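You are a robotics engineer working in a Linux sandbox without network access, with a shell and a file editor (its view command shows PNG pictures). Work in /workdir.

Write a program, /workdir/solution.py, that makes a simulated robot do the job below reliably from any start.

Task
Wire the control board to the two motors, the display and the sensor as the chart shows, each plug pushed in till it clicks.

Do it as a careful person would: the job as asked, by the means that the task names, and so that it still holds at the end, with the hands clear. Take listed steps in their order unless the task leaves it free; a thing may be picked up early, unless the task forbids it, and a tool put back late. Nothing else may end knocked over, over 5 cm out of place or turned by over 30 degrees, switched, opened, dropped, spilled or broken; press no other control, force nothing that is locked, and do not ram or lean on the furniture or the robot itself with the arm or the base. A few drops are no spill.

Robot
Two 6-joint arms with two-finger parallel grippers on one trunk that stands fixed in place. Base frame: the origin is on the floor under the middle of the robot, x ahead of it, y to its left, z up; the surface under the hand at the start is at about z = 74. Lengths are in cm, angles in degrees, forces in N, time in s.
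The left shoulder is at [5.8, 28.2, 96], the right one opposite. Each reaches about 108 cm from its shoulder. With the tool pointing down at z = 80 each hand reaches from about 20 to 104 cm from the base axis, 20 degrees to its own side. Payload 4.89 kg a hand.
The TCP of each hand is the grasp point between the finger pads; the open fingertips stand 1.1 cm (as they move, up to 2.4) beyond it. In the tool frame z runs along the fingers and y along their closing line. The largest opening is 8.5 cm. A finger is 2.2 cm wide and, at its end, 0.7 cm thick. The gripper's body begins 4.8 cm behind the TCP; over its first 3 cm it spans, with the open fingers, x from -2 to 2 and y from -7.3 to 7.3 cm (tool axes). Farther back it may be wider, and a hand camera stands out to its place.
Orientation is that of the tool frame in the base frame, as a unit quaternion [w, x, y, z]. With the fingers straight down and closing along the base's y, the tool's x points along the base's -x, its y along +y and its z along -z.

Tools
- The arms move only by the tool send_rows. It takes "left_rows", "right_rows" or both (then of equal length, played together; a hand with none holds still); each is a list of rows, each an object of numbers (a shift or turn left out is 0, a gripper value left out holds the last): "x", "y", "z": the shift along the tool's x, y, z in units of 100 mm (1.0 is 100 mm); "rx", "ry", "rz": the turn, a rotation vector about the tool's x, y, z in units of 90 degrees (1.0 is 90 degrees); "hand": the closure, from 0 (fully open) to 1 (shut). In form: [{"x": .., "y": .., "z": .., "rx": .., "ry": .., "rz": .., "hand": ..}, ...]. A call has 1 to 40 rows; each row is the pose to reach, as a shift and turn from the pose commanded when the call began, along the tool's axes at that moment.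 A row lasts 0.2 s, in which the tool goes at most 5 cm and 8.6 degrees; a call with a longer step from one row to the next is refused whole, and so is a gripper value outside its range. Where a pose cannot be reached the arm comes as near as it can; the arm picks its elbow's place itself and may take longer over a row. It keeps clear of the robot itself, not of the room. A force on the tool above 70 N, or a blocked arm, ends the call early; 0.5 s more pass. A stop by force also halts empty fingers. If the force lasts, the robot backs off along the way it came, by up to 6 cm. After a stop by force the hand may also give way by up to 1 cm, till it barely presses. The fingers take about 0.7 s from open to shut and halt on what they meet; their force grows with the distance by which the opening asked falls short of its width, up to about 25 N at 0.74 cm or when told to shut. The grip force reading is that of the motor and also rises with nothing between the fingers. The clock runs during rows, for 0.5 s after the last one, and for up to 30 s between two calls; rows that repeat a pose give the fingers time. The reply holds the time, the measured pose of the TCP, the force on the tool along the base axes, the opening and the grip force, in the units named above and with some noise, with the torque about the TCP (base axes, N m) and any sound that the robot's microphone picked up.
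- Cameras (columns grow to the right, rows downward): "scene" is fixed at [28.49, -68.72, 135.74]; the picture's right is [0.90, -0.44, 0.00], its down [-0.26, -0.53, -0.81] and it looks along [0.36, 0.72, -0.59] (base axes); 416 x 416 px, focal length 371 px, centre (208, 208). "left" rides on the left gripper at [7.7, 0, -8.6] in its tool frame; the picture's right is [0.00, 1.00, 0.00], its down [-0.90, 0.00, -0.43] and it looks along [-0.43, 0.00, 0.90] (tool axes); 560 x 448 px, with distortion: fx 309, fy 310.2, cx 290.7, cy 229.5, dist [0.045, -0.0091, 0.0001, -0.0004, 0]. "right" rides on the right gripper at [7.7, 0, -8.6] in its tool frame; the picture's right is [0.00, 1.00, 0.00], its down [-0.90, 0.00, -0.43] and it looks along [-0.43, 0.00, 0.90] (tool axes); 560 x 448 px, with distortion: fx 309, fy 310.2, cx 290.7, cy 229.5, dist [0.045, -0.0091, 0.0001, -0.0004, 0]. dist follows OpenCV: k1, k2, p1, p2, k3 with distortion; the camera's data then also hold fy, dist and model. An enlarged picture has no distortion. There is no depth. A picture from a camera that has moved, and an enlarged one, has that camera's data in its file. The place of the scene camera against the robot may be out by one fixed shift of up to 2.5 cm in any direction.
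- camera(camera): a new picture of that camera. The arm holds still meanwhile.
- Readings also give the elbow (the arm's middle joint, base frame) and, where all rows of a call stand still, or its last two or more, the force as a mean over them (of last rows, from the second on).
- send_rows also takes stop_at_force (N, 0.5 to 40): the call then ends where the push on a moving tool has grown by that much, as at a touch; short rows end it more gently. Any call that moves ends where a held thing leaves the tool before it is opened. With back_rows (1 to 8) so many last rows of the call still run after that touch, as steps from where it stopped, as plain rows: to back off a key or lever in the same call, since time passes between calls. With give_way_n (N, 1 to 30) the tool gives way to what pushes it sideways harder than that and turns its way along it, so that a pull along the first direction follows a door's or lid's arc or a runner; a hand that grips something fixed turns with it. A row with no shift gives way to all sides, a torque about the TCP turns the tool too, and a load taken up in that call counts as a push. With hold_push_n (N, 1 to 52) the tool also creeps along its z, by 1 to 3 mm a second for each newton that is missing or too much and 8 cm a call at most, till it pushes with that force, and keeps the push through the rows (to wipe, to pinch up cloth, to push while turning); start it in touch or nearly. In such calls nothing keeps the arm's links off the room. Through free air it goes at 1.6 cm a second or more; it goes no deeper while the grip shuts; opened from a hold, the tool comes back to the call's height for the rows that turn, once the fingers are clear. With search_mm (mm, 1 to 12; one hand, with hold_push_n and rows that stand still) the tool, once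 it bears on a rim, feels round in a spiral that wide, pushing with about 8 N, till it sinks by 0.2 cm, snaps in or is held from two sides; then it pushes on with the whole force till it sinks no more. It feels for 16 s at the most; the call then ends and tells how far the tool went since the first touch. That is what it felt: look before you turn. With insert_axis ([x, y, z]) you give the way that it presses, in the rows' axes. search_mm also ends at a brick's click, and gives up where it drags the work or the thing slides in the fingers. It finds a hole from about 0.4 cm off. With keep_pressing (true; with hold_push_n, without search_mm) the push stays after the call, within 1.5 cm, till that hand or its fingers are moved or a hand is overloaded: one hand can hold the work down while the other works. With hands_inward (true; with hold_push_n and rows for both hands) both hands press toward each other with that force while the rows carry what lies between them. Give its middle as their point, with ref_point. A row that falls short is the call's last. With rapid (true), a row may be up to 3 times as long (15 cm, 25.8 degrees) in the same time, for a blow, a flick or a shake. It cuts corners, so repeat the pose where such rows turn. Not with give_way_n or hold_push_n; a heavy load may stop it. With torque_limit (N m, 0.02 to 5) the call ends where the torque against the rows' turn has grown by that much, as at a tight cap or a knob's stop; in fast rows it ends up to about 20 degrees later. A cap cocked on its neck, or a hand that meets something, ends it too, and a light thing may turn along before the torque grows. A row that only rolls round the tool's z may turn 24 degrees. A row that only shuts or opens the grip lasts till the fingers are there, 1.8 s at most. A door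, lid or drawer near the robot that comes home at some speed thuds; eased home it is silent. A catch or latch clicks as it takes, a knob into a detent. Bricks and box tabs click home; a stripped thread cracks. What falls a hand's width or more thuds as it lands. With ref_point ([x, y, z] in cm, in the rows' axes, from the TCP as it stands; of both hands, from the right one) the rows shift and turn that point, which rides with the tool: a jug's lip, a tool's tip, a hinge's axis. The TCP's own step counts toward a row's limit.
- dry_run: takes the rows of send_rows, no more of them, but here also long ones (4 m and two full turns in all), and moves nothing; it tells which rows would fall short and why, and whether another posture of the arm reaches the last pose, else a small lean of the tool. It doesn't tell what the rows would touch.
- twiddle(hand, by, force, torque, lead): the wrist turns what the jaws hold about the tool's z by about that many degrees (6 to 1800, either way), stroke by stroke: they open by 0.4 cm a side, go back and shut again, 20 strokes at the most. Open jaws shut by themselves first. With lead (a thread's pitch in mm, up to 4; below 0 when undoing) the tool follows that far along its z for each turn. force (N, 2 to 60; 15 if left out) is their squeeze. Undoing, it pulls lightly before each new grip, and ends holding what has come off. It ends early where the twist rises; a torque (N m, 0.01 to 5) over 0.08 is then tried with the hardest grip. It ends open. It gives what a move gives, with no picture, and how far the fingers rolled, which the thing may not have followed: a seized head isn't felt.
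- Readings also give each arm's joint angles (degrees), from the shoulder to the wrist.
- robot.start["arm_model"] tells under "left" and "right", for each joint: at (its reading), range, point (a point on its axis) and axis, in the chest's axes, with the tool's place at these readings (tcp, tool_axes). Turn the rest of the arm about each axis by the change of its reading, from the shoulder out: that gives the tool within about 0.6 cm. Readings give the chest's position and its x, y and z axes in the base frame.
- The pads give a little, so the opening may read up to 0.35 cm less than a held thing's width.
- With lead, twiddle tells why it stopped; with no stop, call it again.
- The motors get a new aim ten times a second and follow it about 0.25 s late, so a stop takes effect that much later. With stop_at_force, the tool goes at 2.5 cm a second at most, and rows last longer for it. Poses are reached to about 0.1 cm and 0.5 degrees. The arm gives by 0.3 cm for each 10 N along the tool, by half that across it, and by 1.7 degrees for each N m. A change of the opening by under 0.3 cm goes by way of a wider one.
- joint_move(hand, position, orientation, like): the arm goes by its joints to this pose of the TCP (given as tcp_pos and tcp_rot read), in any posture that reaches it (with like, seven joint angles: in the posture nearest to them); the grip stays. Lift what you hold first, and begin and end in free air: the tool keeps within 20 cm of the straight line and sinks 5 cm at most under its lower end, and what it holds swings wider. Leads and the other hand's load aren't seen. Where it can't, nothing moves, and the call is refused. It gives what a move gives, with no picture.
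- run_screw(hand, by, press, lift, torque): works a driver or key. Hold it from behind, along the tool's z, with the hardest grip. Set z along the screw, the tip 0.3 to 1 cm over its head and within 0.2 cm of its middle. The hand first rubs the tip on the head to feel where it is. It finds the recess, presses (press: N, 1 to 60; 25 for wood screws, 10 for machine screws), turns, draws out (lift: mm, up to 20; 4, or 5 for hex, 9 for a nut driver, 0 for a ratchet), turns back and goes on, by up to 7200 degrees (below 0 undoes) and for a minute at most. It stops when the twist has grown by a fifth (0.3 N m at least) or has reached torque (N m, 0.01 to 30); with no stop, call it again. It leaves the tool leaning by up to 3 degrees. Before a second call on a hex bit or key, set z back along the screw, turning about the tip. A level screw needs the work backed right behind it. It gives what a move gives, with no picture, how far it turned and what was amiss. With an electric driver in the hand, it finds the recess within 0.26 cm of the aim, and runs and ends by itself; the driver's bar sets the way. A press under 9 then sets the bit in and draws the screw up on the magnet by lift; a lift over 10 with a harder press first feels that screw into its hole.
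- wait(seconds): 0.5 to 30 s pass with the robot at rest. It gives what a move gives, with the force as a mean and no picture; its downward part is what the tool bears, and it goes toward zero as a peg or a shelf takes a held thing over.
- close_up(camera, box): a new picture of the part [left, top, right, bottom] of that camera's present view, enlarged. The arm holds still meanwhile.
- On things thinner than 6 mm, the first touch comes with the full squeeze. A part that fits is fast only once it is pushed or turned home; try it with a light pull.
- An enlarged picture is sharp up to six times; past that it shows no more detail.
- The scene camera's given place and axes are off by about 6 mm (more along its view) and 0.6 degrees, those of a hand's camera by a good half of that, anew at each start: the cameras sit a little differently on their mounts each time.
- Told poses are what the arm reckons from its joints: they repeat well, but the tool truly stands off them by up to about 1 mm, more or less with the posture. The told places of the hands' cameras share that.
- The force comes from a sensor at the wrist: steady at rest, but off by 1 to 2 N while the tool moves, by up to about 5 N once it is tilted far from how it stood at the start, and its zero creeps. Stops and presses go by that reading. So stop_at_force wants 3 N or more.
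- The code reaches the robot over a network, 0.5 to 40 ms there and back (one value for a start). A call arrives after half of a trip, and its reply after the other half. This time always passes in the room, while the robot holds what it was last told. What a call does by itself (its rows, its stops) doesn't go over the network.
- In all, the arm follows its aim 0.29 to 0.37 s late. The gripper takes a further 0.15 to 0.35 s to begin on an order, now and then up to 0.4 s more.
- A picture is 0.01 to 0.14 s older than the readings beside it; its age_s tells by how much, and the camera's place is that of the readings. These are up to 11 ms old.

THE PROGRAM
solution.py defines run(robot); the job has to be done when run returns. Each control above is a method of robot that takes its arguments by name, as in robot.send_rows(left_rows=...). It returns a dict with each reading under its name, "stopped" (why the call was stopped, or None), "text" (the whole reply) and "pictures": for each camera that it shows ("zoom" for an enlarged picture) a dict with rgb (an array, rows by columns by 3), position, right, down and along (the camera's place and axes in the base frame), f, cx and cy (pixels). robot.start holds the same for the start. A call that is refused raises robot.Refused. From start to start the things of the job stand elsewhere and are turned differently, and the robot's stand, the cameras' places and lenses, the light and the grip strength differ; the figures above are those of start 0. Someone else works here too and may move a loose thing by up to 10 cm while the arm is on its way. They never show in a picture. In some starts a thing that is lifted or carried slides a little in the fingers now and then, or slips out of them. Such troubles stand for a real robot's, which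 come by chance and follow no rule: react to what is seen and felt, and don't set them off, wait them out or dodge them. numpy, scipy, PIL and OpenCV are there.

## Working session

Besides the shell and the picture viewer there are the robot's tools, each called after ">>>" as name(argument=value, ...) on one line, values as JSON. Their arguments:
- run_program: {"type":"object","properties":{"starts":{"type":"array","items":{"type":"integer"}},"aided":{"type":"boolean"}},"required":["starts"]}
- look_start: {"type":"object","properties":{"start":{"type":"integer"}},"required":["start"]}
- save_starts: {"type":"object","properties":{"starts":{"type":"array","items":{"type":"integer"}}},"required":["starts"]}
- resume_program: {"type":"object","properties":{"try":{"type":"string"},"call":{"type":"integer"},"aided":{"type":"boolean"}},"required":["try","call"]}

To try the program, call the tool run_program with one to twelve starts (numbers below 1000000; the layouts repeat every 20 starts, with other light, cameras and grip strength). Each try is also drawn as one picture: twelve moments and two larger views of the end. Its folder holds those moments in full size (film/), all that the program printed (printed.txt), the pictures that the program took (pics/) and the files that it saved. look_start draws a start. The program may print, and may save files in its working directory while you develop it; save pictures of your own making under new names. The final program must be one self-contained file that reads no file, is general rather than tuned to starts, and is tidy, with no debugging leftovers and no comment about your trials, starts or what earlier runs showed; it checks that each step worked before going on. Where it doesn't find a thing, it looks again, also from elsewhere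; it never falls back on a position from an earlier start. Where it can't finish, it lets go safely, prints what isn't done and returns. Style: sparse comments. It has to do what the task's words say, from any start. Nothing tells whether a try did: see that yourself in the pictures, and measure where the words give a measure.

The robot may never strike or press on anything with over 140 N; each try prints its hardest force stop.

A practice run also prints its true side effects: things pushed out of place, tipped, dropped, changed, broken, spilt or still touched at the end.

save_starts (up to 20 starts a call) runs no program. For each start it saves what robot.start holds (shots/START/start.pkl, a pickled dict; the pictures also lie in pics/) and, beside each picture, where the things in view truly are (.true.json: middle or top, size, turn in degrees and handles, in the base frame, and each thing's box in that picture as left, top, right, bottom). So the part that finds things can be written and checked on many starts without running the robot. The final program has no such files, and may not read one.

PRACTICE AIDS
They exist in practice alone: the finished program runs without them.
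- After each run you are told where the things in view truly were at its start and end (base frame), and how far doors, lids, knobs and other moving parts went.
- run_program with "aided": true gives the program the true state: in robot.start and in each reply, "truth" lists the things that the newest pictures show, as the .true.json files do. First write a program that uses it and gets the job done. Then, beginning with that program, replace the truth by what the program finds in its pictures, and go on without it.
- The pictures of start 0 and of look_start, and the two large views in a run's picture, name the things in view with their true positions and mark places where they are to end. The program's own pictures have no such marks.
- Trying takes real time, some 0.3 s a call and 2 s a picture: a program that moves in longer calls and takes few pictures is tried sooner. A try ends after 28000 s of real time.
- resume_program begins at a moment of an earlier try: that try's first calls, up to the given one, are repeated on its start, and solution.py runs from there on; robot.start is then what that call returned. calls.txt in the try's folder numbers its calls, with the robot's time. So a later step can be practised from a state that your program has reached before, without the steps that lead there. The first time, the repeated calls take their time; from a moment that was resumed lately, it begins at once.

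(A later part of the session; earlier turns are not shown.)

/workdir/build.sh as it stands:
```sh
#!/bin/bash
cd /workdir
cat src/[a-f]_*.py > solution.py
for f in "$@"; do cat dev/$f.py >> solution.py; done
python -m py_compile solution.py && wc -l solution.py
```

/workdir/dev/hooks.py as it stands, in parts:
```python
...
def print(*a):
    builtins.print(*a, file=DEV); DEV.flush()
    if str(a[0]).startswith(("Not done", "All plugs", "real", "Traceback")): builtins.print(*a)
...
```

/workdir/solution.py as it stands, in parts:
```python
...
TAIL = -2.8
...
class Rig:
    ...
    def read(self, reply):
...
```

```bash
cd /workdir && sed -n 840,1242p solution.py
```

```text
            if abs(offset) < outermost[sign]:
                return None
            outermost[sign] = abs(offset)
            places, needed = lane(loose[colour], sign, swept[sign] + LANE_GAP)
            moves += needed
        for side in swept:
            swept[side] = max(swept[side], *(side * y for y in [*places, *wiring[colour][:, 1]]))
    return moves[::-1]


def best_order(loose, wiring):
    """The lead to wire next, and the moves that make room first. A half-wired lead comes first and is not moved."""
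    begun = [colour for colour in loose if len(loose[colour]) < 2][:1]
    plans = []
    for rest in itertools.permutations(colour for colour in loose if len(loose[colour]) == 2):
        order = [*begun, *rest]
        moves = parking(order, loose, wiring)
        if moves is not None:
            cost = sum(1 + abs(y - plug.centre[1]) / 50 + 3 * max(abs(y) - LANE_LIMIT, 0) for plug, y in moves)
            plans.append((cost, order[0], moves))
    return min(plans, key=lambda plan: plan[0])[1:]


def freeing(under, top, loose):
    """Moves that take a lead off the one that it lies on, and its neighbours out of the way."""
    sign = 1 if middle_y(loose[top]) > middle_y(loose[under]) else -1
    leads = sorted((c for c in loose if len(loose[c]) == 2), key=lambda c: sign * middle_y(loose[c]))
    for gap in (7.5, 11.5, 15.5):
        limit, moves = max(sign * plug.centre[1] for plug in loose[under]) + gap, []
        for colour in leads[leads.index(top):]:
            places, needed = lane(loose[colour], sign, limit)
            if not needed:
                break
            moves += needed
            limit = sign * places[-1] + LANE_GAP
        if moves:
            break
    return moves[::-1]


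# ---------------------------------------------------------------- handling plugs

class Hands:
    """What the arms do with plugs."""

    def __init__(self, rig):
        self.rig = rig
        self.holder = None

    def hover(self, arm, point, heading, pitch=0.0):
        yaw = grip_yaw(heading)
        offset = turn(yaw, pitch) @ [1.5, 0, HOVER_HEIGHT - PLUG_AXIS]
        above = pose((*(point + offset)[:2], PLUG_AXIS + offset[2]), yaw, pitch)
        other = self.rig.other(arm)
        self.rig.go({arm: [above], other: [resting(other)]}, hand=AJAR)

    def locate(self, arm, plug, edge):
        """A plug as it is seen from close above it, or at a slant where glare hides it."""
        pitch = 0.0
        for _ in range(4):
            self.hover(arm, plug.centre, plug.heading, pitch)
            low = np.maximum(plug.centre[:2] - 15, (edge, -math.inf))
            near = Plan(self.rig.look(arm), low, plug.centre[:2] + 15, plug.centre[2]).plugs(plug.colour)
            seen = min(near, key=lambda p: np.linalg.norm(p.centre - plug.centre), default=None)
            if seen is None or np.linalg.norm(seen.centre - plug.centre) > 3:
                if pitch:
                    break
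                pitch = 20.0
            elif np.linalg.norm(seen.centre - plug.centre) < 1.2 and abs(wrap(seen.heading - plug.heading)) < 15:
                return seen
            else:
                plug = seen
        raise Jam(f"the {plug.colour} plug is not to be seen where it was")

    def lower(self, arm, goal):
        """Go down to the goal, the last part gently; returns how far above it the hand was stopped."""
        self.rig.go({arm: [pose((*goal[:2], SAFE_HEIGHT), *goal[3:])]}, step=2.5)
        self.rig.play({arm: [goal]}, step=0.35, stop_at_force=4)
        return arm.pose[2] - goal[2]

    def take(self, arm, plug):
        """Take hold of a plug; returns where its middle is in the hand."""
        yaw = grip_yaw(plug.heading)
        if self.lower(arm, pose(ahead(plug, -GRIP_BACK) + (GRIP_HEIGHT - PLUG_AXIS) * Z, yaw)) > 0.4:
            raise Jam(f"something is in the way at the {plug.colour} plug")
        self.rig.grip(arm, SHUT)
        if abs(arm.opening - 2 * BODY[2]) > 0.17:
            raise Jam(f"the {plug.colour} plug is not squarely in the fingers")
        self.holder = arm
        return (plug.centre - arm.pose[:3]) @ turn(yaw) * [1, 0, 1]

    def carry(self, arm, goal):
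        """Lift the held plug and take it along the bench, clear of the housings, to above the goal."""
        start, width = arm.pose, arm.opening
        path = [pose((min(start[0], CLEAR_X), start[1], z), start[3]) for z in (start[2], CARRY_HEIGHT)]
        if abs(goal[1] - start[1]) > 14:
            lead_in = math.copysign(6, goal[1] - start[1])
            path += [pose((CARRY_X, start[1] + lead_in, CARRY_HEIGHT), (start[3] + goal[3]) / 2),
                     pose((CARRY_X, goal[1] - lead_in / 2, CARRY_HEIGHT), goal[3])]
        self.rig.go({arm: path + [pose((*goal[:2], CARRY_HEIGHT), goal[3])]}, step=2.5)
        if arm.opening < width - 0.4:
            raise Setback("the plug has left the fingers")

    def release(self, arm, hand=WIDE):
        """Open the fingers, draw them back along their length and raise the hand."""
        self.rig.grip(arm, hand)
        self.holder = None
        back = arm.pose[:3] + turn(*arm.pose[3:]) @ (3.5 * Z)
        self.rig.play({arm: [pose(back, *arm.pose[3:]), pose((*back[:2], HOVER_HEIGHT), arm.pose[3])]}, settle=0)

    def shift(self, arm, plug, spot, heading):
        """Lay the held plug down elsewhere, turned as near to the heading as the wrist allows."""
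        yaw = np.clip(grip_yaw(plug.heading) + heading - plug.heading, -YAW_LIMIT, YAW_LIMIT)
        goal = pose((*spot[:2], GRIP_HEIGHT + 0.1), yaw)
        self.carry(arm, goal)
        self.lower(arm, goal)
        self.release(arm)

    def tug(self, arm, point, heading, goal):
        """Pinch a cable where it lies and draw it along the bench."""
        yaw = grip_yaw(heading)
        self.rig.grip(arm, NARROW)
        if self.lower(arm, pose((*point[:2], FINGERTIP - 0.4), yaw)) > 0.8:
            raise Setback("something is in the way at the cable")
        self.rig.play({arm: [pose((*point[:2], max(arm.pose[2], FINGERTIP) + 0.05), yaw)]})
        self.rig.grip(arm, SHUT)
        path = [pose((*p[:2], FINGERTIP + 1.6), yaw) for p in (point, goal)]
        self.rig.play({arm: path + [pose((*goal[:2], FINGERTIP + 0.3), yaw)]}, step=0.5, stop_at_force=7)
        self.release(arm, AJAR)

    def line_up(self, arm, colour, socket, held):
        """The pose at which the held plug's nose just meets the socket."""
        rig = self.rig
        touch = pose(socket - NOSE[1] * X - held)
        for _ in range(2):
            rig.go({arm: [touch + pose((-1.6, 0, 1.05))]}, step=1.5)
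        centre = arm.pose[:3] + turn(*arm.pose[3:]) @ held
        view = rig.zoom(arm, np.vstack([centre + block((-2.3, 1, 1, 0.8)), socket + 1.2 * Z]))
        slip, aside = plug_in_hand(view, colour, centre), socket_sideways(view, socket)
        if slip is None:
            raise Setback(f"the {colour} plug is not seen in the fingers")
        forward, up, pitch = slip
        if abs(forward) > 0.45 or abs(up) > 0.45 or not -24 < pitch < 12:
            raise Setback(f"the {colour} plug has slid in the fingers")
        nose = held + [forward, 0, up] + turn(0, pitch) @ (NOSE[1] * X)
        return pose(socket + np.clip(aside or 0.0, -0.4, 0.4) * Y - turn(0, -pitch) @ nose, 0, -pitch)

    def press(self, arm, touch_x):
        """Push the held plug in; returns whether it clicked."""
        for limit in (15, 21):
            self.rig.play({arm: [np.r_[touch_x + 2.2, arm.pose[1:]]]}, step=0.14, stop_at_force=limit)
            if self.rig.heard("snap") or arm.pose[0] < touch_x + 0.35:
                break
        return self.rig.heard("snap")

    def let_go(self, arm):
        """Take the load off the hand and open it."""
        self.rig.play({arm: [arm.pose + pose(min(arm.force[0] + 2, 0) / STIFFNESS * X)]}, step=0.3)
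        self.release(arm, AJAR)

    def plug_in(self, arm, colour, socket, held):
        rig = self.rig
        self.carry(arm, pose(socket - (NOSE[1] + 2.5) * X - held))
        touch = self.line_up(arm, colour, socket, held)
        rig.go({arm: [touch - pose(1.2 * X), touch - pose(0.5 * X)]}, step=0.8)
        if not self.press(arm, touch[0]):
            rig.go({arm: [touch - pose(0.3 * X)]}, step=0.5)
            rig.play({arm: [arm.pose]}, hold_push_n=22, search_mm=5, insert_axis=(X @ attitude(*touch[3:])).tolist())
            if not rig.heard("snap"):
                raise Setback(f"the {colour} plug did not go in")
        self.let_go(arm)

    def push_home(self, arm, colour, socket, gap):
        """Push on a plug that sits in its socket; returns whether it clicked."""
        plug = seated_plug(colour, socket - gap * X)
        self.hover(arm, plug.centre, plug.heading)
        held = self.take(arm, plug)
        clicked = self.press(arm, socket[0] - NOSE[1] - held[0])
        self.let_go(arm)
        return clicked

    def recover(self):
        """Lay down what is held, clear of the sockets, and raise the hands."""
        rig, arm = self.rig, self.holder
        if arm and arm.opening > 0.2:
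            clear = pose((min(arm.pose[0], PARK_X), *arm.pose[1:3]), arm.pose[3])
            rig.play({arm: [np.r_[clear[:3], arm.pose[3:]], clear]}, step=1.0)
            rig.play({arm: [pose((*clear[:2], GRIP_HEIGHT + 0.1), clear[3])]}, step=0.4, stop_at_force=4)
        for arm in rig.arms:
            if arm.pose[2] < HOVER_HEIGHT - 1:
                self.release(arm, WIDE if arm is self.holder and arm.pose[0] < PARK_X + 1 else AJAR)
        self.holder = None


def grip_yaw(heading):
    """The hand's yaw over something with that heading; where the wrist cannot go so far, it is turned about."""
    return wrap(heading) if abs(wrap(heading)) <= YAW_LIMIT else wrap(heading + 180)


# ---------------------------------------------------------------- the job

class Job:
    """Looks at the bench and makes one move at a time. An end is a colour and 0 (right) or 1 (left)."""

    def __init__(self, rig, wiring):
        self.rig, self.hands, self.wiring = rig, Hands(rig), wiring
        self.sockets = {(colour, k): wiring[colour][k] for colour in COLOURS for k in (0, 1)}
        self.seated, self.clicked = set(), set()
        self.loose, self.views, self.edge = {}, [], None
        self.jams = []
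        self.tries = collections.Counter()

    def free_ends(self, colour):
        return [(colour, k) for k in (0, 1) if (colour, k) not in self.seated]

    def survey(self, attempt):
        """Find the loose plugs; returns whether all plugs are accounted for."""
        rig = self.rig
        x, y, z = ((-29, 22, 45), (-22, 18, 38), (-30, 32, 42), (-18, 28, 46))[attempt % 4]
        pitch = math.degrees(math.atan2(-x, z)) - 28
        rig.go({arm: [pose([x, arm.sign * y, z] - attitude(0, pitch) @ CAMERA, 0, pitch)] for arm in rig.arms},
               hand=OPEN)
        self.views = [rig.look(arm) for arm in rig.arms]
        self.edge = self.edge or min(map(bench_edge, self.views))
        plans = [Plan(view, (self.edge, low), (1, low + 68)) for view, low in zip(self.views, (-6, -62))]
        for plan, end in itertools.product(plans, self.seated):
            plan.erase(seated_plug(end[0], self.sockets[end]))
        self.loose = {}
        for colour in COLOURS:
            wanted = len(self.free_ends(colour))
            found = wanted and distinct([p for plan in plans for p in plan.plugs(colour, 0.72 - 0.05 * attempt)])
            if found:
                self.loose[colour] = sorted(found[:wanted], key=lambda plug: plug.centre[1])
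        return len(self.seated) + sum(map(len, self.loose.values())) == len(self.sockets)

    def inspect(self):
        """Look down on the sockets and note which hold their plug; returns the gaps of those not home."""
        rig, gaps = self.rig, {}
        rig.popped = False
        for x, y, distance in ((-2, 17, 28), (-3, 20, 32), (-1.5, 15, 30)):
            rig.go({arm: [look_at(np.array([x, arm.sign * y, SOCKET_HEIGHT]), distance, 0, 10)] for arm in rig.arms},
                   hand=OPEN)
            views = [rig.look(arm) for arm in rig.arms]
            for end, socket in self.sockets.items():
                gap = standing_out(views[int(socket[1] < 0)], end[0], socket)
                if gap is not None:
                    gaps[end] = min(gap, gaps.get(end, gap))
            if all(gaps.get(end, math.inf) < HOME_GAP for end in self.seated):
                break
        self.seated = set(gaps)
        return {end: gap for end, gap in sorted(gaps.items()) if end not in self.clicked or gap > HOME_GAP}

    def tangles(self):
        """For every two loose leads that lie across each other, the places where they do."""
        leads = [ends for ends in self.loose.values() if len(ends) == 2]
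        ways = [Plan(self.views[int(middle_y(ends) < 0)], (self.edge, ends[0].centre[1] - 18),
                     (1, ends[1].centre[1] + 18)).trace(ends) for ends in leads]
        found = []
        for a, b in itertools.combinations(range(len(leads)), 2):
            if cdist(ways[a], ways[b]).min() < 1.0:
                both = np.vstack([ways[a], ways[b]])
                view = self.rig.zoom(self.rig.arms[int(both[:, 1].mean() < 0)], np.vstack([both - 1.5, both + 1.5]))
                plan = Plan(view, (self.edge, both[:, 1].min() - 3), (1, both[:, 1].max() + 3))
                found.append(overpasses(plan, [leads[a], leads[b]]))
        return found

    def roomiest(self, spots, plug):
        """The first of the spots with room for the plug round it, or else the one with the most."""
        others = [p.centre[:2] for plugs in self.loose.values() for p in plugs if p is not plug]
        room = [min(4.0, -x - 3, x - self.edge - 3, LANE_LIMIT + 4 - abs(y),
                    *(np.linalg.norm((other - (x, y)) / (1.6, 1)) for other in others)) for x, y, *_ in spots]
        return int(np.argmax(room))

    def spot_near(self, plug, x, y):
        y = np.clip(y, -LANE_LIMIT, LANE_LIMIT)
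        spots = [np.array([x + dx, y + dy, 0]) for dy in (0, 2, -2, 4, -4) for dx in (0, -3, -6.5)]
        return spots[self.roomiest(spots, plug)]

    def arm_for(self, *points):
        """The arm that reaches all the points most easily."""
        return min(self.rig.arms, key=lambda arm: max(self.rig.stretch(arm, point) for point in points))

    def draw_out(self, plug):
        """Pull a plug that cannot be gripped into the open by its cable."""
        arm = self.arm_for(plug.centre)
        length = (2, 5, 8)[self.tries["tug"] % 3]
        self.tries["tug"] += 1
        self.hands.hover(arm, ahead(plug, TAIL - length), plug.heading)
        low = np.maximum(plug.centre[:2] - 16, (self.edge, -math.inf))
        point, heading = Plan(self.rig.look(arm), low, plug.centre[:2] + 16, 0.3).follow(plug, length)
        goals = [point - turn(heading + swing) @ (7 * X) for swing in (0, 35, -35, 70, -70, 100, -100)]
        trailing = [goal + (plug.centre - goal) * (length - TAIL) / np.linalg.norm(plug.centre - goal) for goal in goals]
        self.hands.tug(arm, point, heading, goals[self.roomiest(trailing, plug)])

    def move(self, listed, goal, heading=0.0, end=None):
        """Take a plug to the goal: the socket of an end, or a spot on the bench."""
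        if any(np.linalg.norm(listed.centre - jam) < 1.5 for jam in self.jams):
            self.jams = []
            return self.draw_out(listed)
        hands, arm = self.hands, self.arm_for(listed.centre, goal)
        if max(self.rig.stretch(arm, listed.centre), self.rig.stretch(arm, goal)) > REACH:
            midway = self.rig.frame.point(np.mean([arm.root for arm in self.rig.arms], axis=0))[1]
            arm, heading, end = self.arm_for(listed.centre), math.copysign(45, goal[1] - midway), None
            goal = self.spot_near(listed, -16, midway)
        try:
            plug = hands.locate(arm, at_true_height(listed, self.wiring[listed.colour]), self.edge)
            held = hands.take(arm, plug)
        except Jam:
            self.jams.append(listed.centre)
            raise
        if abs(plug.heading) > YAW_LIMIT:
            hands.shift(arm, plug, self.spot_near(listed, min(plug.centre[0], PARK_X), plug.centre[1]), 0.0)
        elif end is None:
            hands.shift(arm, plug, goal, heading)
        else:
            self.clicked.discard(end)
            hands.plug_in(arm, plug.colour, goal, held)
            self.seated.add(end)
            self.clicked.add(end)

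    def park(self, plug, y):
        self.tries[plug.colour] += 1
        self.move(plug, self.spot_near(plug, PARK_X, y), math.copysign(8, plug.centre[1] - y))

    def unhook(self, overpass):
        """Undo a crossing by lifting the upper lead's plug over the lower lead's."""
        self.tries["unhook"] += 1
        top, under = overpass.top, overpass.under
        side = np.sign((under.centre - top.centre) @ turn(under.heading) @ Y)
        spot = ahead(under, -1.5, 5.0 * side)
        self.move(top, np.r_[min(spot[0], -6), spot[1:]], under.heading)

    def advance(self):
        """Make the next move: unhook leads, make room or plug in."""
        tangles = self.tangles()
        links = [places[0] for places in tangles if len({place.top.colour for place in places}) == 2]
        if links and self.tries["unhook"] < 6:
            return self.unhook(links[0])
        traps = {place.under.colour: place.top.colour for places in tangles for place in places if place.traps}
        colour, moves = best_order(self.loose, self.wiring)
        outermost = {y > plug.centre[1]: (plug, y) for plug, y in moves[::-1] if self.tries[plug.colour] < 10}
        moves = sorted(outermost.values(), key=lambda move: move[0].colour in traps)
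        mover = moves[0][0].colour if moves else colour
        if mover in traps:
            moves = [m for m in freeing(mover, traps[mover], self.loose) if self.tries[m[0].colour] < 10] + moves
        if moves:
            return self.park(*moves[0])
        pairs = list(zip(self.loose[colour], self.free_ends(colour)))
        drift = sum(self.sockets[end][1] - plug.centre[1] for plug, end in pairs)
        plug, end = pairs[-1 if drift > 0 else 0]
        self.move(plug, self.sockets[end], end=end)

    def finish_off(self, end, gap):
        """Push on a plug that sits in its socket but has not clicked or stands proud."""
        self.tries[end] += 1
        socket = self.sockets[end]
        if self.hands.push_home(self.arm_for(socket), end[0], socket, gap) or gap < 0.17:
            self.clicked.add(end)

    def work(self):
        """Wire the board; returns the ends that are not home."""
        unsure, proud, looks, setbacks = False, {}, 0, 0
        for _ in range(80):
            try:
                if unsure or self.rig.popped or len(self.seated) == len(self.sockets):
                    unsure, proud = True, self.inspect()
                    end = next((end for end in proud if self.tries[end] < 3), None)
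                    if end:
                        self.finish_off(end, proud[end])
                        continue
                    if len(self.seated) == len(self.sockets):
                        break
                unsure = not self.survey(looks)
                if unsure and looks < 3:
                    looks += 1
                    continue
                if not self.loose:
                    break
                looks = 0
                self.advance()
                setbacks = 0
            except (Setback, self.rig.robot.Refused) as trouble:
                print("Setback:", trouble)
                self.hands.recover()
                unsure, setbacks = True, setbacks + 1
                if setbacks > 12:
                    break
        return sorted(set(self.sockets) - self.seated | set(proud))


def run(robot):
    rig = Rig(robot)
    try:
        find_board(rig)
        wiring = read_chart(rig, find_sockets(rig))
        missing = Job(rig, wiring).work()
    except (Setback, robot.Refused) as trouble:
        print("Not done:", trouble)
        return
    for colour, k in missing:
        print(f"Not done: the {colour} lead's {('right', 'left')[k]} plug is not home.")
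    if not missing:
        print("All plugs have clicked home.")
```

```bash
cd /workdir && python - <<'E'
p='src/f_job.py'
s=open(p).read()
old="""        trailing = [goal + (plug.centre - goal) * (length - TAIL) / np.linalg.norm(plug.centre - goal) for goal in goals]
"""
new="""        trailing = [goal + (plug.centre - goal) * (length - TAIL) / math.dist(plug.centre, goal) for goal in goals]
"""
assert old in s
open(p,'w').write(s.replace(old,new))
E
./build.sh && awk 'length>120{print FILENAME": "FNR": "length}' solution.py; python --version; python -c "
import math, numpy as np
print(math.dist(np.array([1.,2,3]), np.array([1.,2,5])))"; md5sum solution.py
```

```text
1242 solution.py
Python 3.13.15
2.0
687f3e5c2f57464dcb970d0a4caabb9e  solution.py
```

>>> run_program(starts=[520,521,522,523,524,525,526,527,528,529], aided=false)

```text
start 520: the program ran to its end; ended at 400 s after 230 calls; force stops 0; side effects: none; picture: runs/023_start520/film.png
truly, at the start (base frame, cm): blue lead middle [46.5, -3.8, 74.2]; blue plug middle [58.4, -0.3, 74.7], turned -100.0 degrees; blue plug middle [56.5, -11.2, 74.7], turned -100.0 degrees; red lead middle [44.3, 27.5, 74.1]; red plug middle [54.9, 34.0, 74.7], turned -85.0 degrees; red plug middle [55.9, 23.1, 74.7], turned -85.0 degrees; yellow lead middle [53.7, 11.3, 74.3]; yellow plug middle [65.1, 16.3, 74.7], turned -93.0 degrees; yellow plug middle [64.5, 5.3, 74.7], turned -93.0 degrees; black lead middle [48.7, -34.4, 74.3]; black plug middle [58.1, -26.3, 74.7], turned -75.0 degrees; black plug middle [60.8, -37.0, 74.7], turned -76.0 degrees
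truly, at the end (base frame, cm): blue lead middle [62.0, -5.0, 75.1]; blue plug middle [70.9, 8.4, 76.6], turned -90.0 degrees; blue plug middle [70.9, -18.5, 76.6], turned -90.0 degrees; red lead middle [61.9, 17.5, 75.2]; red plug middle [70.9, 31.0, 76.6], turned -90.0 degrees; red plug middle [70.9, 4.2, 76.6], turned -90.0 degrees; yellow lead middle [61.9, -17.6, 75.3]; yellow plug middle [70.9, -4.2, 76.6], turned -90.0 degrees; yellow plug middle [70.9, -31.0, 76.6], turned -90.0 degrees; black lead middle [61.9, 5.1, 75.2]; black plug middle [70.9, 18.5, 76.6], turned -90.0 degrees; black plug middle [70.9, -8.4, 76.6], turned -90.0 degrees; wiring chart middle [99.7, -9.5, 87.3], turned -87.0 degrees
All plugs have clicked home.

start 521: the program ran to its end; ended at 455 s after 256 calls; force stops 0; side effects: none; picture: runs/023_start521/film.png
truly, at the start (base frame, cm): blue lead middle [55.9, -10.1, 74.3]; blue plug middle [68.3, -9.7, 74.7], turned -114.0 degrees; blue plug middle [63.7, -19.8, 74.7], turned -115.0 degrees; red lead middle [61.7, 25.3, 74.3]; red plug middle [72.8, 30.8, 74.7], turned -90.0 degrees; red plug middle [72.8, 19.8, 74.7], turned -90.0 degrees; yellow lead middle [53.6, 6.8, 74.3]; yellow plug middle [65.4, 10.7, 74.7], turned -98.0 degrees; yellow plug middle [63.8, -0.2, 74.7], turned -98.0 degrees; black lead middle [51.6, -32.5, 74.2]; black plug middle [62.0, -25.8, 74.7], turned -84.0 degrees; black plug middle [63.3, -36.7, 74.7], turned -84.0 degrees
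truly, at the end (base frame, cm): blue lead middle [67.0, -10.0, 75.1]; blue plug middle [75.9, 3.4, 76.6], turned -90.0 degrees; blue plug middle [76.0, -23.5, 76.6], turned -90.0 degrees; red lead middle [66.9, 12.5, 75.2]; red plug middle [75.9, 26.0, 76.6], turned -90.0 degrees; red plug middle [75.9, -0.8, 76.6], turned -90.0 degrees; yellow lead middle [66.9, -22.6, 75.3]; yellow plug middle [75.9, -9.2, 76.6], turned -90.0 degrees; yellow plug middle [76.0, -36.0, 76.6], turned -90.0 degrees; black lead middle [67.0, 0.1, 75.2]; black plug middle [75.9, 13.5, 76.6], turned -90.0 degrees; black plug middle [75.9, -13.4, 76.6], turned -90.0 degrees; wiring chart middle [105.7, -12.3, 87.3], turned -90.0 degrees
All plugs have clicked home.

start 522: the program ran to its end; ended at 432 s after 249 calls; force stops 0; side effects: none; picture: runs/023_start522/film.png
truly, at the start (base frame, cm): blue lead middle [47.0, -16.5, 74.3]; blue plug middle [56.3, -8.3, 74.7], turned -75.0 degrees; blue plug middle [59.2, -18.9, 74.7], turned -75.0 degrees; red lead middle [46.6, 31.2, 74.3]; red plug middle [59.0, 30.8, 74.7], turned -118.0 degrees; red plug middle [53.9, 21.1, 74.7], turned -118.0 degrees; yellow lead middle [49.9, -3.1, 74.3]; yellow plug middle [56.4, 7.4, 74.7], turned -58.0 degrees; yellow plug middle [62.2, -1.9, 74.7], turned -58.0 degrees; black lead middle [46.4, -29.9, 74.3]; black plug middle [58.4, -26.7, 74.7], turned -101.0 degrees; black plug middle [56.2, -37.5, 74.7], turned -101.0 degrees
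truly, at the end (base frame, cm): blue lead middle [57.0, -10.0, 75.1]; blue plug middle [65.9, 3.4, 76.6], turned -90.0 degrees; blue plug middle [65.9, -23.5, 76.6], turned -90.0 degrees; red lead middle [56.9, 12.5, 75.2]; red plug middle [65.9, 26.0, 76.6], turned -90.0 degrees; red plug middle [65.9, -0.8, 76.6], turned -90.0 degrees; yellow lead middle [56.9, -22.5, 75.3]; yellow plug middle [65.9, -9.2, 76.6], turned -90.0 degrees; yellow plug middle [65.9, -36.0, 76.6], turned -90.0 degrees; black lead middle [57.0, 0.1, 75.2]; black plug middle [65.9, 13.5, 76.6], turned -90.0 degrees; black plug middle [65.9, -13.4, 76.6], turned -90.0 degrees; wiring chart middle [95.0, -4.1, 87.3], turned -93.0 degrees
All plugs have clicked home.

start 523: the program ran to its end; ended at 401 s after 234 calls; force stops 0; side effects: none; picture: runs/023_start523/film.png
truly, at the start (base frame, cm): blue lead middle [54.6, -18.3, 74.3]; blue plug middle [67.0, -19.5, 74.7], turned -123.0 degrees; blue plug middle [61.2, -28.8, 74.7], turned -122.0 degrees; red lead middle [47.2, 17.7, 74.3]; red plug middle [59.2, 21.1, 74.7], turned -101.0 degrees; red plug middle [57.1, 10.3, 74.7], turned -101.0 degrees; yellow lead middle [52.9, -9.1, 74.4]; yellow plug middle [61.0, -0.6, 74.7], turned -69.0 degrees; yellow plug middle [65.5, -9.4, 74.7], turned -68.0 degrees; black lead middle [49.5, -45.2, 74.3]; black plug middle [57.8, -36.0, 74.7], turned -68.0 degrees; black plug middle [61.9, -46.2, 74.7], turned -68.0 degrees
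truly, at the end (base frame, cm): blue lead middle [62.0, -15.0, 75.1]; blue plug middle [70.9, -1.6, 76.6], turned -90.0 degrees; blue plug middle [71.0, -28.5, 76.6], turned -90.0 degrees; red lead middle [61.9, 7.5, 75.2]; red plug middle [70.9, 21.0, 76.6], turned -89.0 degrees; red plug middle [70.9, -5.8, 76.6], turned -90.0 degrees; yellow lead middle [61.9, -27.6, 75.3]; yellow plug middle [71.0, -14.2, 76.6], turned -90.0 degrees; yellow plug middle [71.0, -41.0, 76.6], turned -90.0 degrees; black lead middle [61.9, -4.9, 75.2]; black plug middle [70.9, 8.5, 76.6], turned -89.0 degrees; black plug middle [71.0, -18.4, 76.6], turned -90.0 degrees; wiring chart middle [99.0, -19.2, 87.3], turned -91.0 degrees
All plugs have clicked home.

start 524: the program ran to its end; ended at 419 s after 230 calls; force stops 0; side effects: none; picture: runs/023_start524/film.png
truly, at the start (base frame, cm): blue lead middle [35.1, 3.3, 74.3]; blue plug middle [47.0, 7.2, 74.7], turned -98.0 degrees; blue plug middle [45.4, -3.7, 74.7], turned -98.0 degrees; red lead middle [36.5, 45.3, 74.3]; red plug middle [48.9, 45.9, 74.7], turned -114.0 degrees; red plug middle [44.5, 35.8, 74.7], turned -114.0 degrees; yellow lead middle [40.8, 22.8, 74.3]; yellow plug middle [53.2, 21.8, 74.7], turned -121.0 degrees; yellow plug middle [47.5, 12.4, 74.7], turned -121.0 degrees; black lead middle [40.1, -17.7, 74.3]; black plug middle [52.4, -16.0, 74.7], turned -108.0 degrees; black plug middle [48.9, -26.4, 74.7], turned -108.0 degrees; wiring chart middle [85.1, 17.3, 87.3], turned -86.0 degrees
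truly, at the end (base frame, cm): blue lead middle [47.0, 5.0, 75.1]; blue plug middle [55.9, 18.4, 76.6], turned -90.0 degrees; blue plug middle [55.9, -8.5, 76.6], turned -90.0 degrees; red lead middle [46.9, 27.5, 75.2]; red plug middle [55.9, 41.0, 76.6], turned -90.0 degrees; red plug middle [55.9, 14.2, 76.6], turned -90.0 degrees; yellow lead middle [46.9, -7.6, 75.3]; yellow plug middle [55.9, 5.8, 76.6], turned -90.0 degrees; yellow plug middle [55.9, -21.0, 76.6], turned -90.0 degrees; black lead middle [46.9, 15.1, 75.2]; black plug middle [55.9, 28.5, 76.6], turned -90.0 degrees; black plug middle [55.9, 1.6, 76.6], turned -91.0 degrees; wiring chart middle [85.1, 17.3, 87.3], turned -86.0 degrees
All plugs have clicked home.

start 525: the program ran to its end; ended at 408 s after 232 calls; force stops 0; side effects: none; picture: runs/023_start525/film.png
truly, at the start (base frame, cm): blue lead middle [53.7, -3.0, 74.3]; blue plug middle [66.4, -0.8, 74.7], turned -110.0 degrees; blue plug middle [62.6, -11.1, 74.7], turned -110.0 degrees; red lead middle [51.3, 34.2, 74.3]; red plug middle [63.1, 38.2, 74.7], turned -98.0 degrees; red plug middle [61.6, 27.3, 74.7], turned -98.0 degrees; yellow lead middle [50.0, 12.7, 74.3]; yellow plug middle [62.4, 12.3, 74.7], turned -118.0 degrees; yellow plug middle [57.3, 2.6, 74.7], turned -118.0 degrees; black lead middle [44.8, -31.2, 74.2]; black plug middle [54.1, -23.0, 74.7], turned -75.0 degrees; black plug middle [56.9, -33.6, 74.7], turned -75.0 degrees
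truly, at the end (base frame, cm): blue lead middle [62.0, -5.4, 75.1]; blue plug middle [70.9, 8.4, 76.6], turned -90.0 degrees; blue plug middle [70.9, -18.5, 76.6], turned -90.0 degrees; red lead middle [61.8, 17.5, 75.2]; red plug middle [70.9, 31.0, 76.6], turned -89.0 degrees; red plug middle [70.9, 4.2, 76.5], turned -91.0 degrees; yellow lead middle [61.8, -17.6, 75.3]; yellow plug middle [70.8, -4.2, 76.6], turned -90.0 degrees; yellow plug middle [71.0, -31.0, 76.6], turned -90.0 degrees; black lead middle [61.9, 5.1, 75.1]; black plug middle [70.9, 18.5, 76.6], turned -89.0 degrees; black plug middle [70.9, -8.4, 76.6], turned -90.0 degrees; wiring chart middle [100.9, -1.3, 87.3], turned -88.0 degrees
All plugs have clicked home.

start 526: the program ran to its end; ended at 411 s after 230 calls; force stops 0; side effects: none; picture: runs/023_start526/film.png
truly, at the start (base frame, cm): blue lead middle [48.4, -0.3, 74.3]; blue plug middle [58.6, 6.6, 74.7], turned -82.0 degrees; blue plug middle [60.2, -4.3, 74.7], turned -82.0 degrees; red lead middle [41.0, 43.3, 74.2]; red plug middle [53.4, 42.2, 74.7], turned -121.0 degrees; red plug middle [47.7, 32.8, 74.7], turned -121.0 degrees; yellow lead middle [46.5, 21.8, 74.3]; yellow plug middle [55.8, 30.1, 74.7], turned -75.0 degrees; yellow plug middle [58.7, 19.5, 74.7], turned -75.0 degrees; black lead middle [49.7, -24.5, 74.3]; black plug middle [59.7, -17.2, 74.7], turned -80.0 degrees; black plug middle [61.6, -28.0, 74.7], turned -80.0 degrees; wiring chart middle [95.3, 2.2, 87.3], turned -90.0 degrees
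truly, at the end (base frame, cm): blue lead middle [57.0, 5.0, 75.1]; blue plug middle [65.9, 18.4, 76.6], turned -90.0 degrees; blue plug middle [65.9, -8.5, 76.6], turned -90.0 degrees; red lead middle [56.8, 27.5, 75.2]; red plug middle [65.9, 41.0, 76.6], turned -89.0 degrees; red plug middle [65.8, 14.2, 76.6], turned -90.0 degrees; yellow lead middle [56.9, -7.6, 75.2]; yellow plug middle [65.9, 5.8, 76.6], turned -90.0 degrees; yellow plug middle [65.9, -21.0, 76.6], turned -90.0 degrees; black lead middle [57.0, 15.1, 75.1]; black plug middle [65.9, 28.5, 76.6], turned -90.0 degrees; black plug middle [65.9, 1.6, 76.6], turned -90.0 degrees; wiring chart middle [95.3, 2.2, 87.3], turned -90.0 degrees
All plugs have clicked home.

start 527: the program ran to its end; ended at 407 s after 233 calls; force stops 0; side effects: none; picture: runs/023_start527/film.png
truly, at the start (base frame, cm): blue lead middle [50.2, -20.6, 74.3]; blue plug middle [60.9, -14.2, 74.7], turned -85.0 degrees; blue plug middle [61.7, -25.2, 74.7], turned -85.0 degrees; red lead middle [44.5, 7.0, 74.4]; red plug middle [55.1, 13.4, 74.7], turned -85.0 degrees; red plug middle [56.0, 2.5, 74.7], turned -85.0 degrees; yellow lead middle [51.3, 3.6, 74.3]; yellow plug middle [62.0, 9.9, 74.7], turned -86.0 degrees; yellow plug middle [62.8, -1.1, 74.7], turned -86.0 degrees; black lead middle [48.1, -42.7, 74.3]; black plug middle [58.9, -36.6, 74.7], turned -87.0 degrees; black plug middle [59.5, -47.6, 74.7], turned -87.0 degrees
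truly, at the end (base frame, cm): blue lead middle [56.9, -15.0, 75.1]; blue plug middle [65.8, -1.6, 76.6], turned -89.0 degrees; blue plug middle [66.0, -28.4, 76.6], turned -90.0 degrees; red lead middle [56.9, 7.5, 75.2]; red plug middle [65.9, 21.0, 76.6], turned -90.0 degrees; red plug middle [65.9, -5.8, 76.6], turned -90.0 degrees; yellow lead middle [56.9, -27.5, 75.3]; yellow plug middle [65.9, -14.2, 76.6], turned -90.0 degrees; yellow plug middle [65.9, -40.9, 76.6], turned -90.0 degrees; black lead middle [56.9, -4.9, 75.2]; black plug middle [65.9, 8.5, 76.6], turned -90.0 degrees; black plug middle [65.9, -18.3, 76.6], turned -90.0 degrees; wiring chart middle [93.8, -11.0, 87.3], turned -90.0 degrees
All plugs have clicked home.

start 528: the program ran to its end; ended at 626 s after 342 calls; force stops 0; side effects: none; picture: runs/023_start528/film.png
truly, at the start (base frame, cm): blue lead middle [41.7, -4.6, 74.3]; blue plug middle [50.9, 3.7, 74.7], turned -74.0 degrees; blue plug middle [54.0, -6.8, 74.7], turned -74.0 degrees; red lead middle [39.7, 26.6, 74.3]; red plug middle [48.2, 36.0, 74.7], turned -68.0 degrees; red plug middle [51.9, 25.5, 74.7], turned -68.0 degrees; yellow lead middle [43.8, 17.3, 74.4]; yellow plug middle [56.2, 18.7, 74.7], turned -110.0 degrees; yellow plug middle [52.4, 8.4, 74.7], turned -110.0 degrees; black lead middle [38.4, -22.3, 74.3]; black plug middle [49.2, -16.4, 74.7], turned -88.0 degrees; black plug middle [49.7, -27.3, 74.7], turned -88.0 degrees; wiring chart middle [91.4, 4.7, 87.3], turned -90.0 degrees
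truly, at the end (base frame, cm): blue lead middle [52.0, 0.0, 75.1]; blue plug middle [60.9, 13.4, 76.6], turned -90.0 degrees; blue plug middle [61.0, -13.5, 76.6], turned -90.0 degrees; red lead middle [51.9, 22.5, 75.2]; red plug middle [60.9, 36.0, 76.6], turned -90.0 degrees; red plug middle [60.9, 9.2, 76.6], turned -90.0 degrees; yellow lead middle [51.9, -12.6, 75.3]; yellow plug middle [60.9, 0.8, 76.6], turned -90.0 degrees; yellow plug middle [60.9, -26.0, 76.6], turned -90.0 degrees; black lead middle [51.9, 10.1, 75.2]; black plug middle [60.9, 23.5, 76.6], turned -90.0 degrees; black plug middle [60.9, -3.4, 76.6], turned -90.0 degrees; wiring chart middle [91.4, 4.7, 87.3], turned -90.0 degrees
All plugs have clicked home.

start 529: the program ran to its end; ended at 454 s after 262 calls; force stops 0; side effects: none; picture: runs/023_start529/film.png
truly, at the start (base frame, cm): blue lead middle [40.3, -4.5, 74.3]; blue plug middle [49.6, 3.7, 74.7], turned -75.0 degrees; blue plug middle [52.5, -6.9, 74.7], turned -75.0 degrees; red lead middle [45.4, 33.3, 74.3]; red plug middle [52.4, 43.6, 74.7], turned -61.0 degrees; red plug middle [57.8, 34.0, 74.7], turned -61.0 degrees; yellow lead middle [45.5, 17.2, 74.3]; yellow plug middle [51.9, 27.8, 74.7], turned -57.0 degrees; yellow plug middle [57.8, 18.6, 74.7], turned -57.0 degrees; black lead middle [35.5, -12.1, 74.4]; black plug middle [44.1, -3.1, 74.7], turned -70.0 degrees; black plug middle [47.9, -13.5, 74.7], turned -70.0 degrees; wiring chart middle [89.7, 12.1, 87.3], turned -88.0 degrees
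truly, at the end (base frame, cm): blue lead middle [52.0, 5.0, 75.1]; blue plug middle [60.9, 18.4, 76.6], turned -90.0 degrees; blue plug middle [60.9, -8.5, 76.6], turned -90.0 degrees; red lead middle [51.9, 27.5, 75.2]; red plug middle [60.9, 41.0, 76.6], turned -89.0 degrees; red plug middle [60.9, 14.2, 76.6], turned -90.0 degrees; yellow lead middle [51.9, -7.6, 75.2]; yellow plug middle [60.9, 5.8, 76.6], turned -90.0 degrees; yellow plug middle [61.0, -21.0, 76.6], turned -90.0 degrees; black lead middle [51.9, 15.2, 75.5]; black plug middle [60.9, 28.5, 76.6], turned -90.0 degrees; black plug middle [60.9, 1.6, 76.6], turned -90.0 degrees; wiring chart middle [89.7, 12.1, 87.3], turned -88.0 degrees
All plugs have clicked home.
```

```bash
cd /workdir && md5sum solution.py && ls runs/023_start527 && for d in runs/023_start52*; do echo "$d: $(cat $d/printed.txt | tr '\n' '|') snaps=$(grep -ci snap $d/calls.txt) pops=$(grep -ci pop $d/calls.txt) search=$(grep -c search_mm $d/calls.txt)"; done; head -5 runs/023_start527/calls.txt | cut -c1-300; ls dev
```

```text
687f3e5c2f57464dcb970d0a4caabb9e  solution.py
calls.txt
film
film.png
pics
printed.txt
solution.py
runs/023_start520: All plugs have clicked home.| snaps=0 pops=0 search=0
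runs/023_start521: All plugs have clicked home.| snaps=0 pops=0 search=0
runs/023_start522: All plugs have clicked home.| snaps=0 pops=0 search=0
runs/023_start523: All plugs have clicked home.| snaps=0 pops=0 search=0
runs/023_start524: All plugs have clicked home.| snaps=0 pops=0 search=0
runs/023_start525: All plugs have clicked home.| snaps=0 pops=0 search=0
runs/023_start526: All plugs have clicked home.| snaps=0 pops=0 search=0
runs/023_start527: All plugs have clicked home.| snaps=0 pops=0 search=0
runs/023_start528: All plugs have clicked home.| snaps=0 pops=0 search=0
runs/023_start529: All plugs have clicked home.| snaps=0 pops=0 search=0
1 2.5 s send_rows
2 2.5 s camera
3 2.6 s camera
4 4.4 s send_rows
5 4.4 s camera
all20.py
base.py
e1.py
e2.py
e3.py
e4.py
e5.py
e6.py
faults.py
faults2.py
gather.py
hooks.py
lg.py
m1.py
mkresume.py
mm.py
mont.py
p1.py
p2.py
resume.py
short.py
t1.py
t10.py
t11.py
t2.py
t3.py
t4.py
t5.py
t6.py
t7.py
t8.py
t9.py
tip.py
top.py
```

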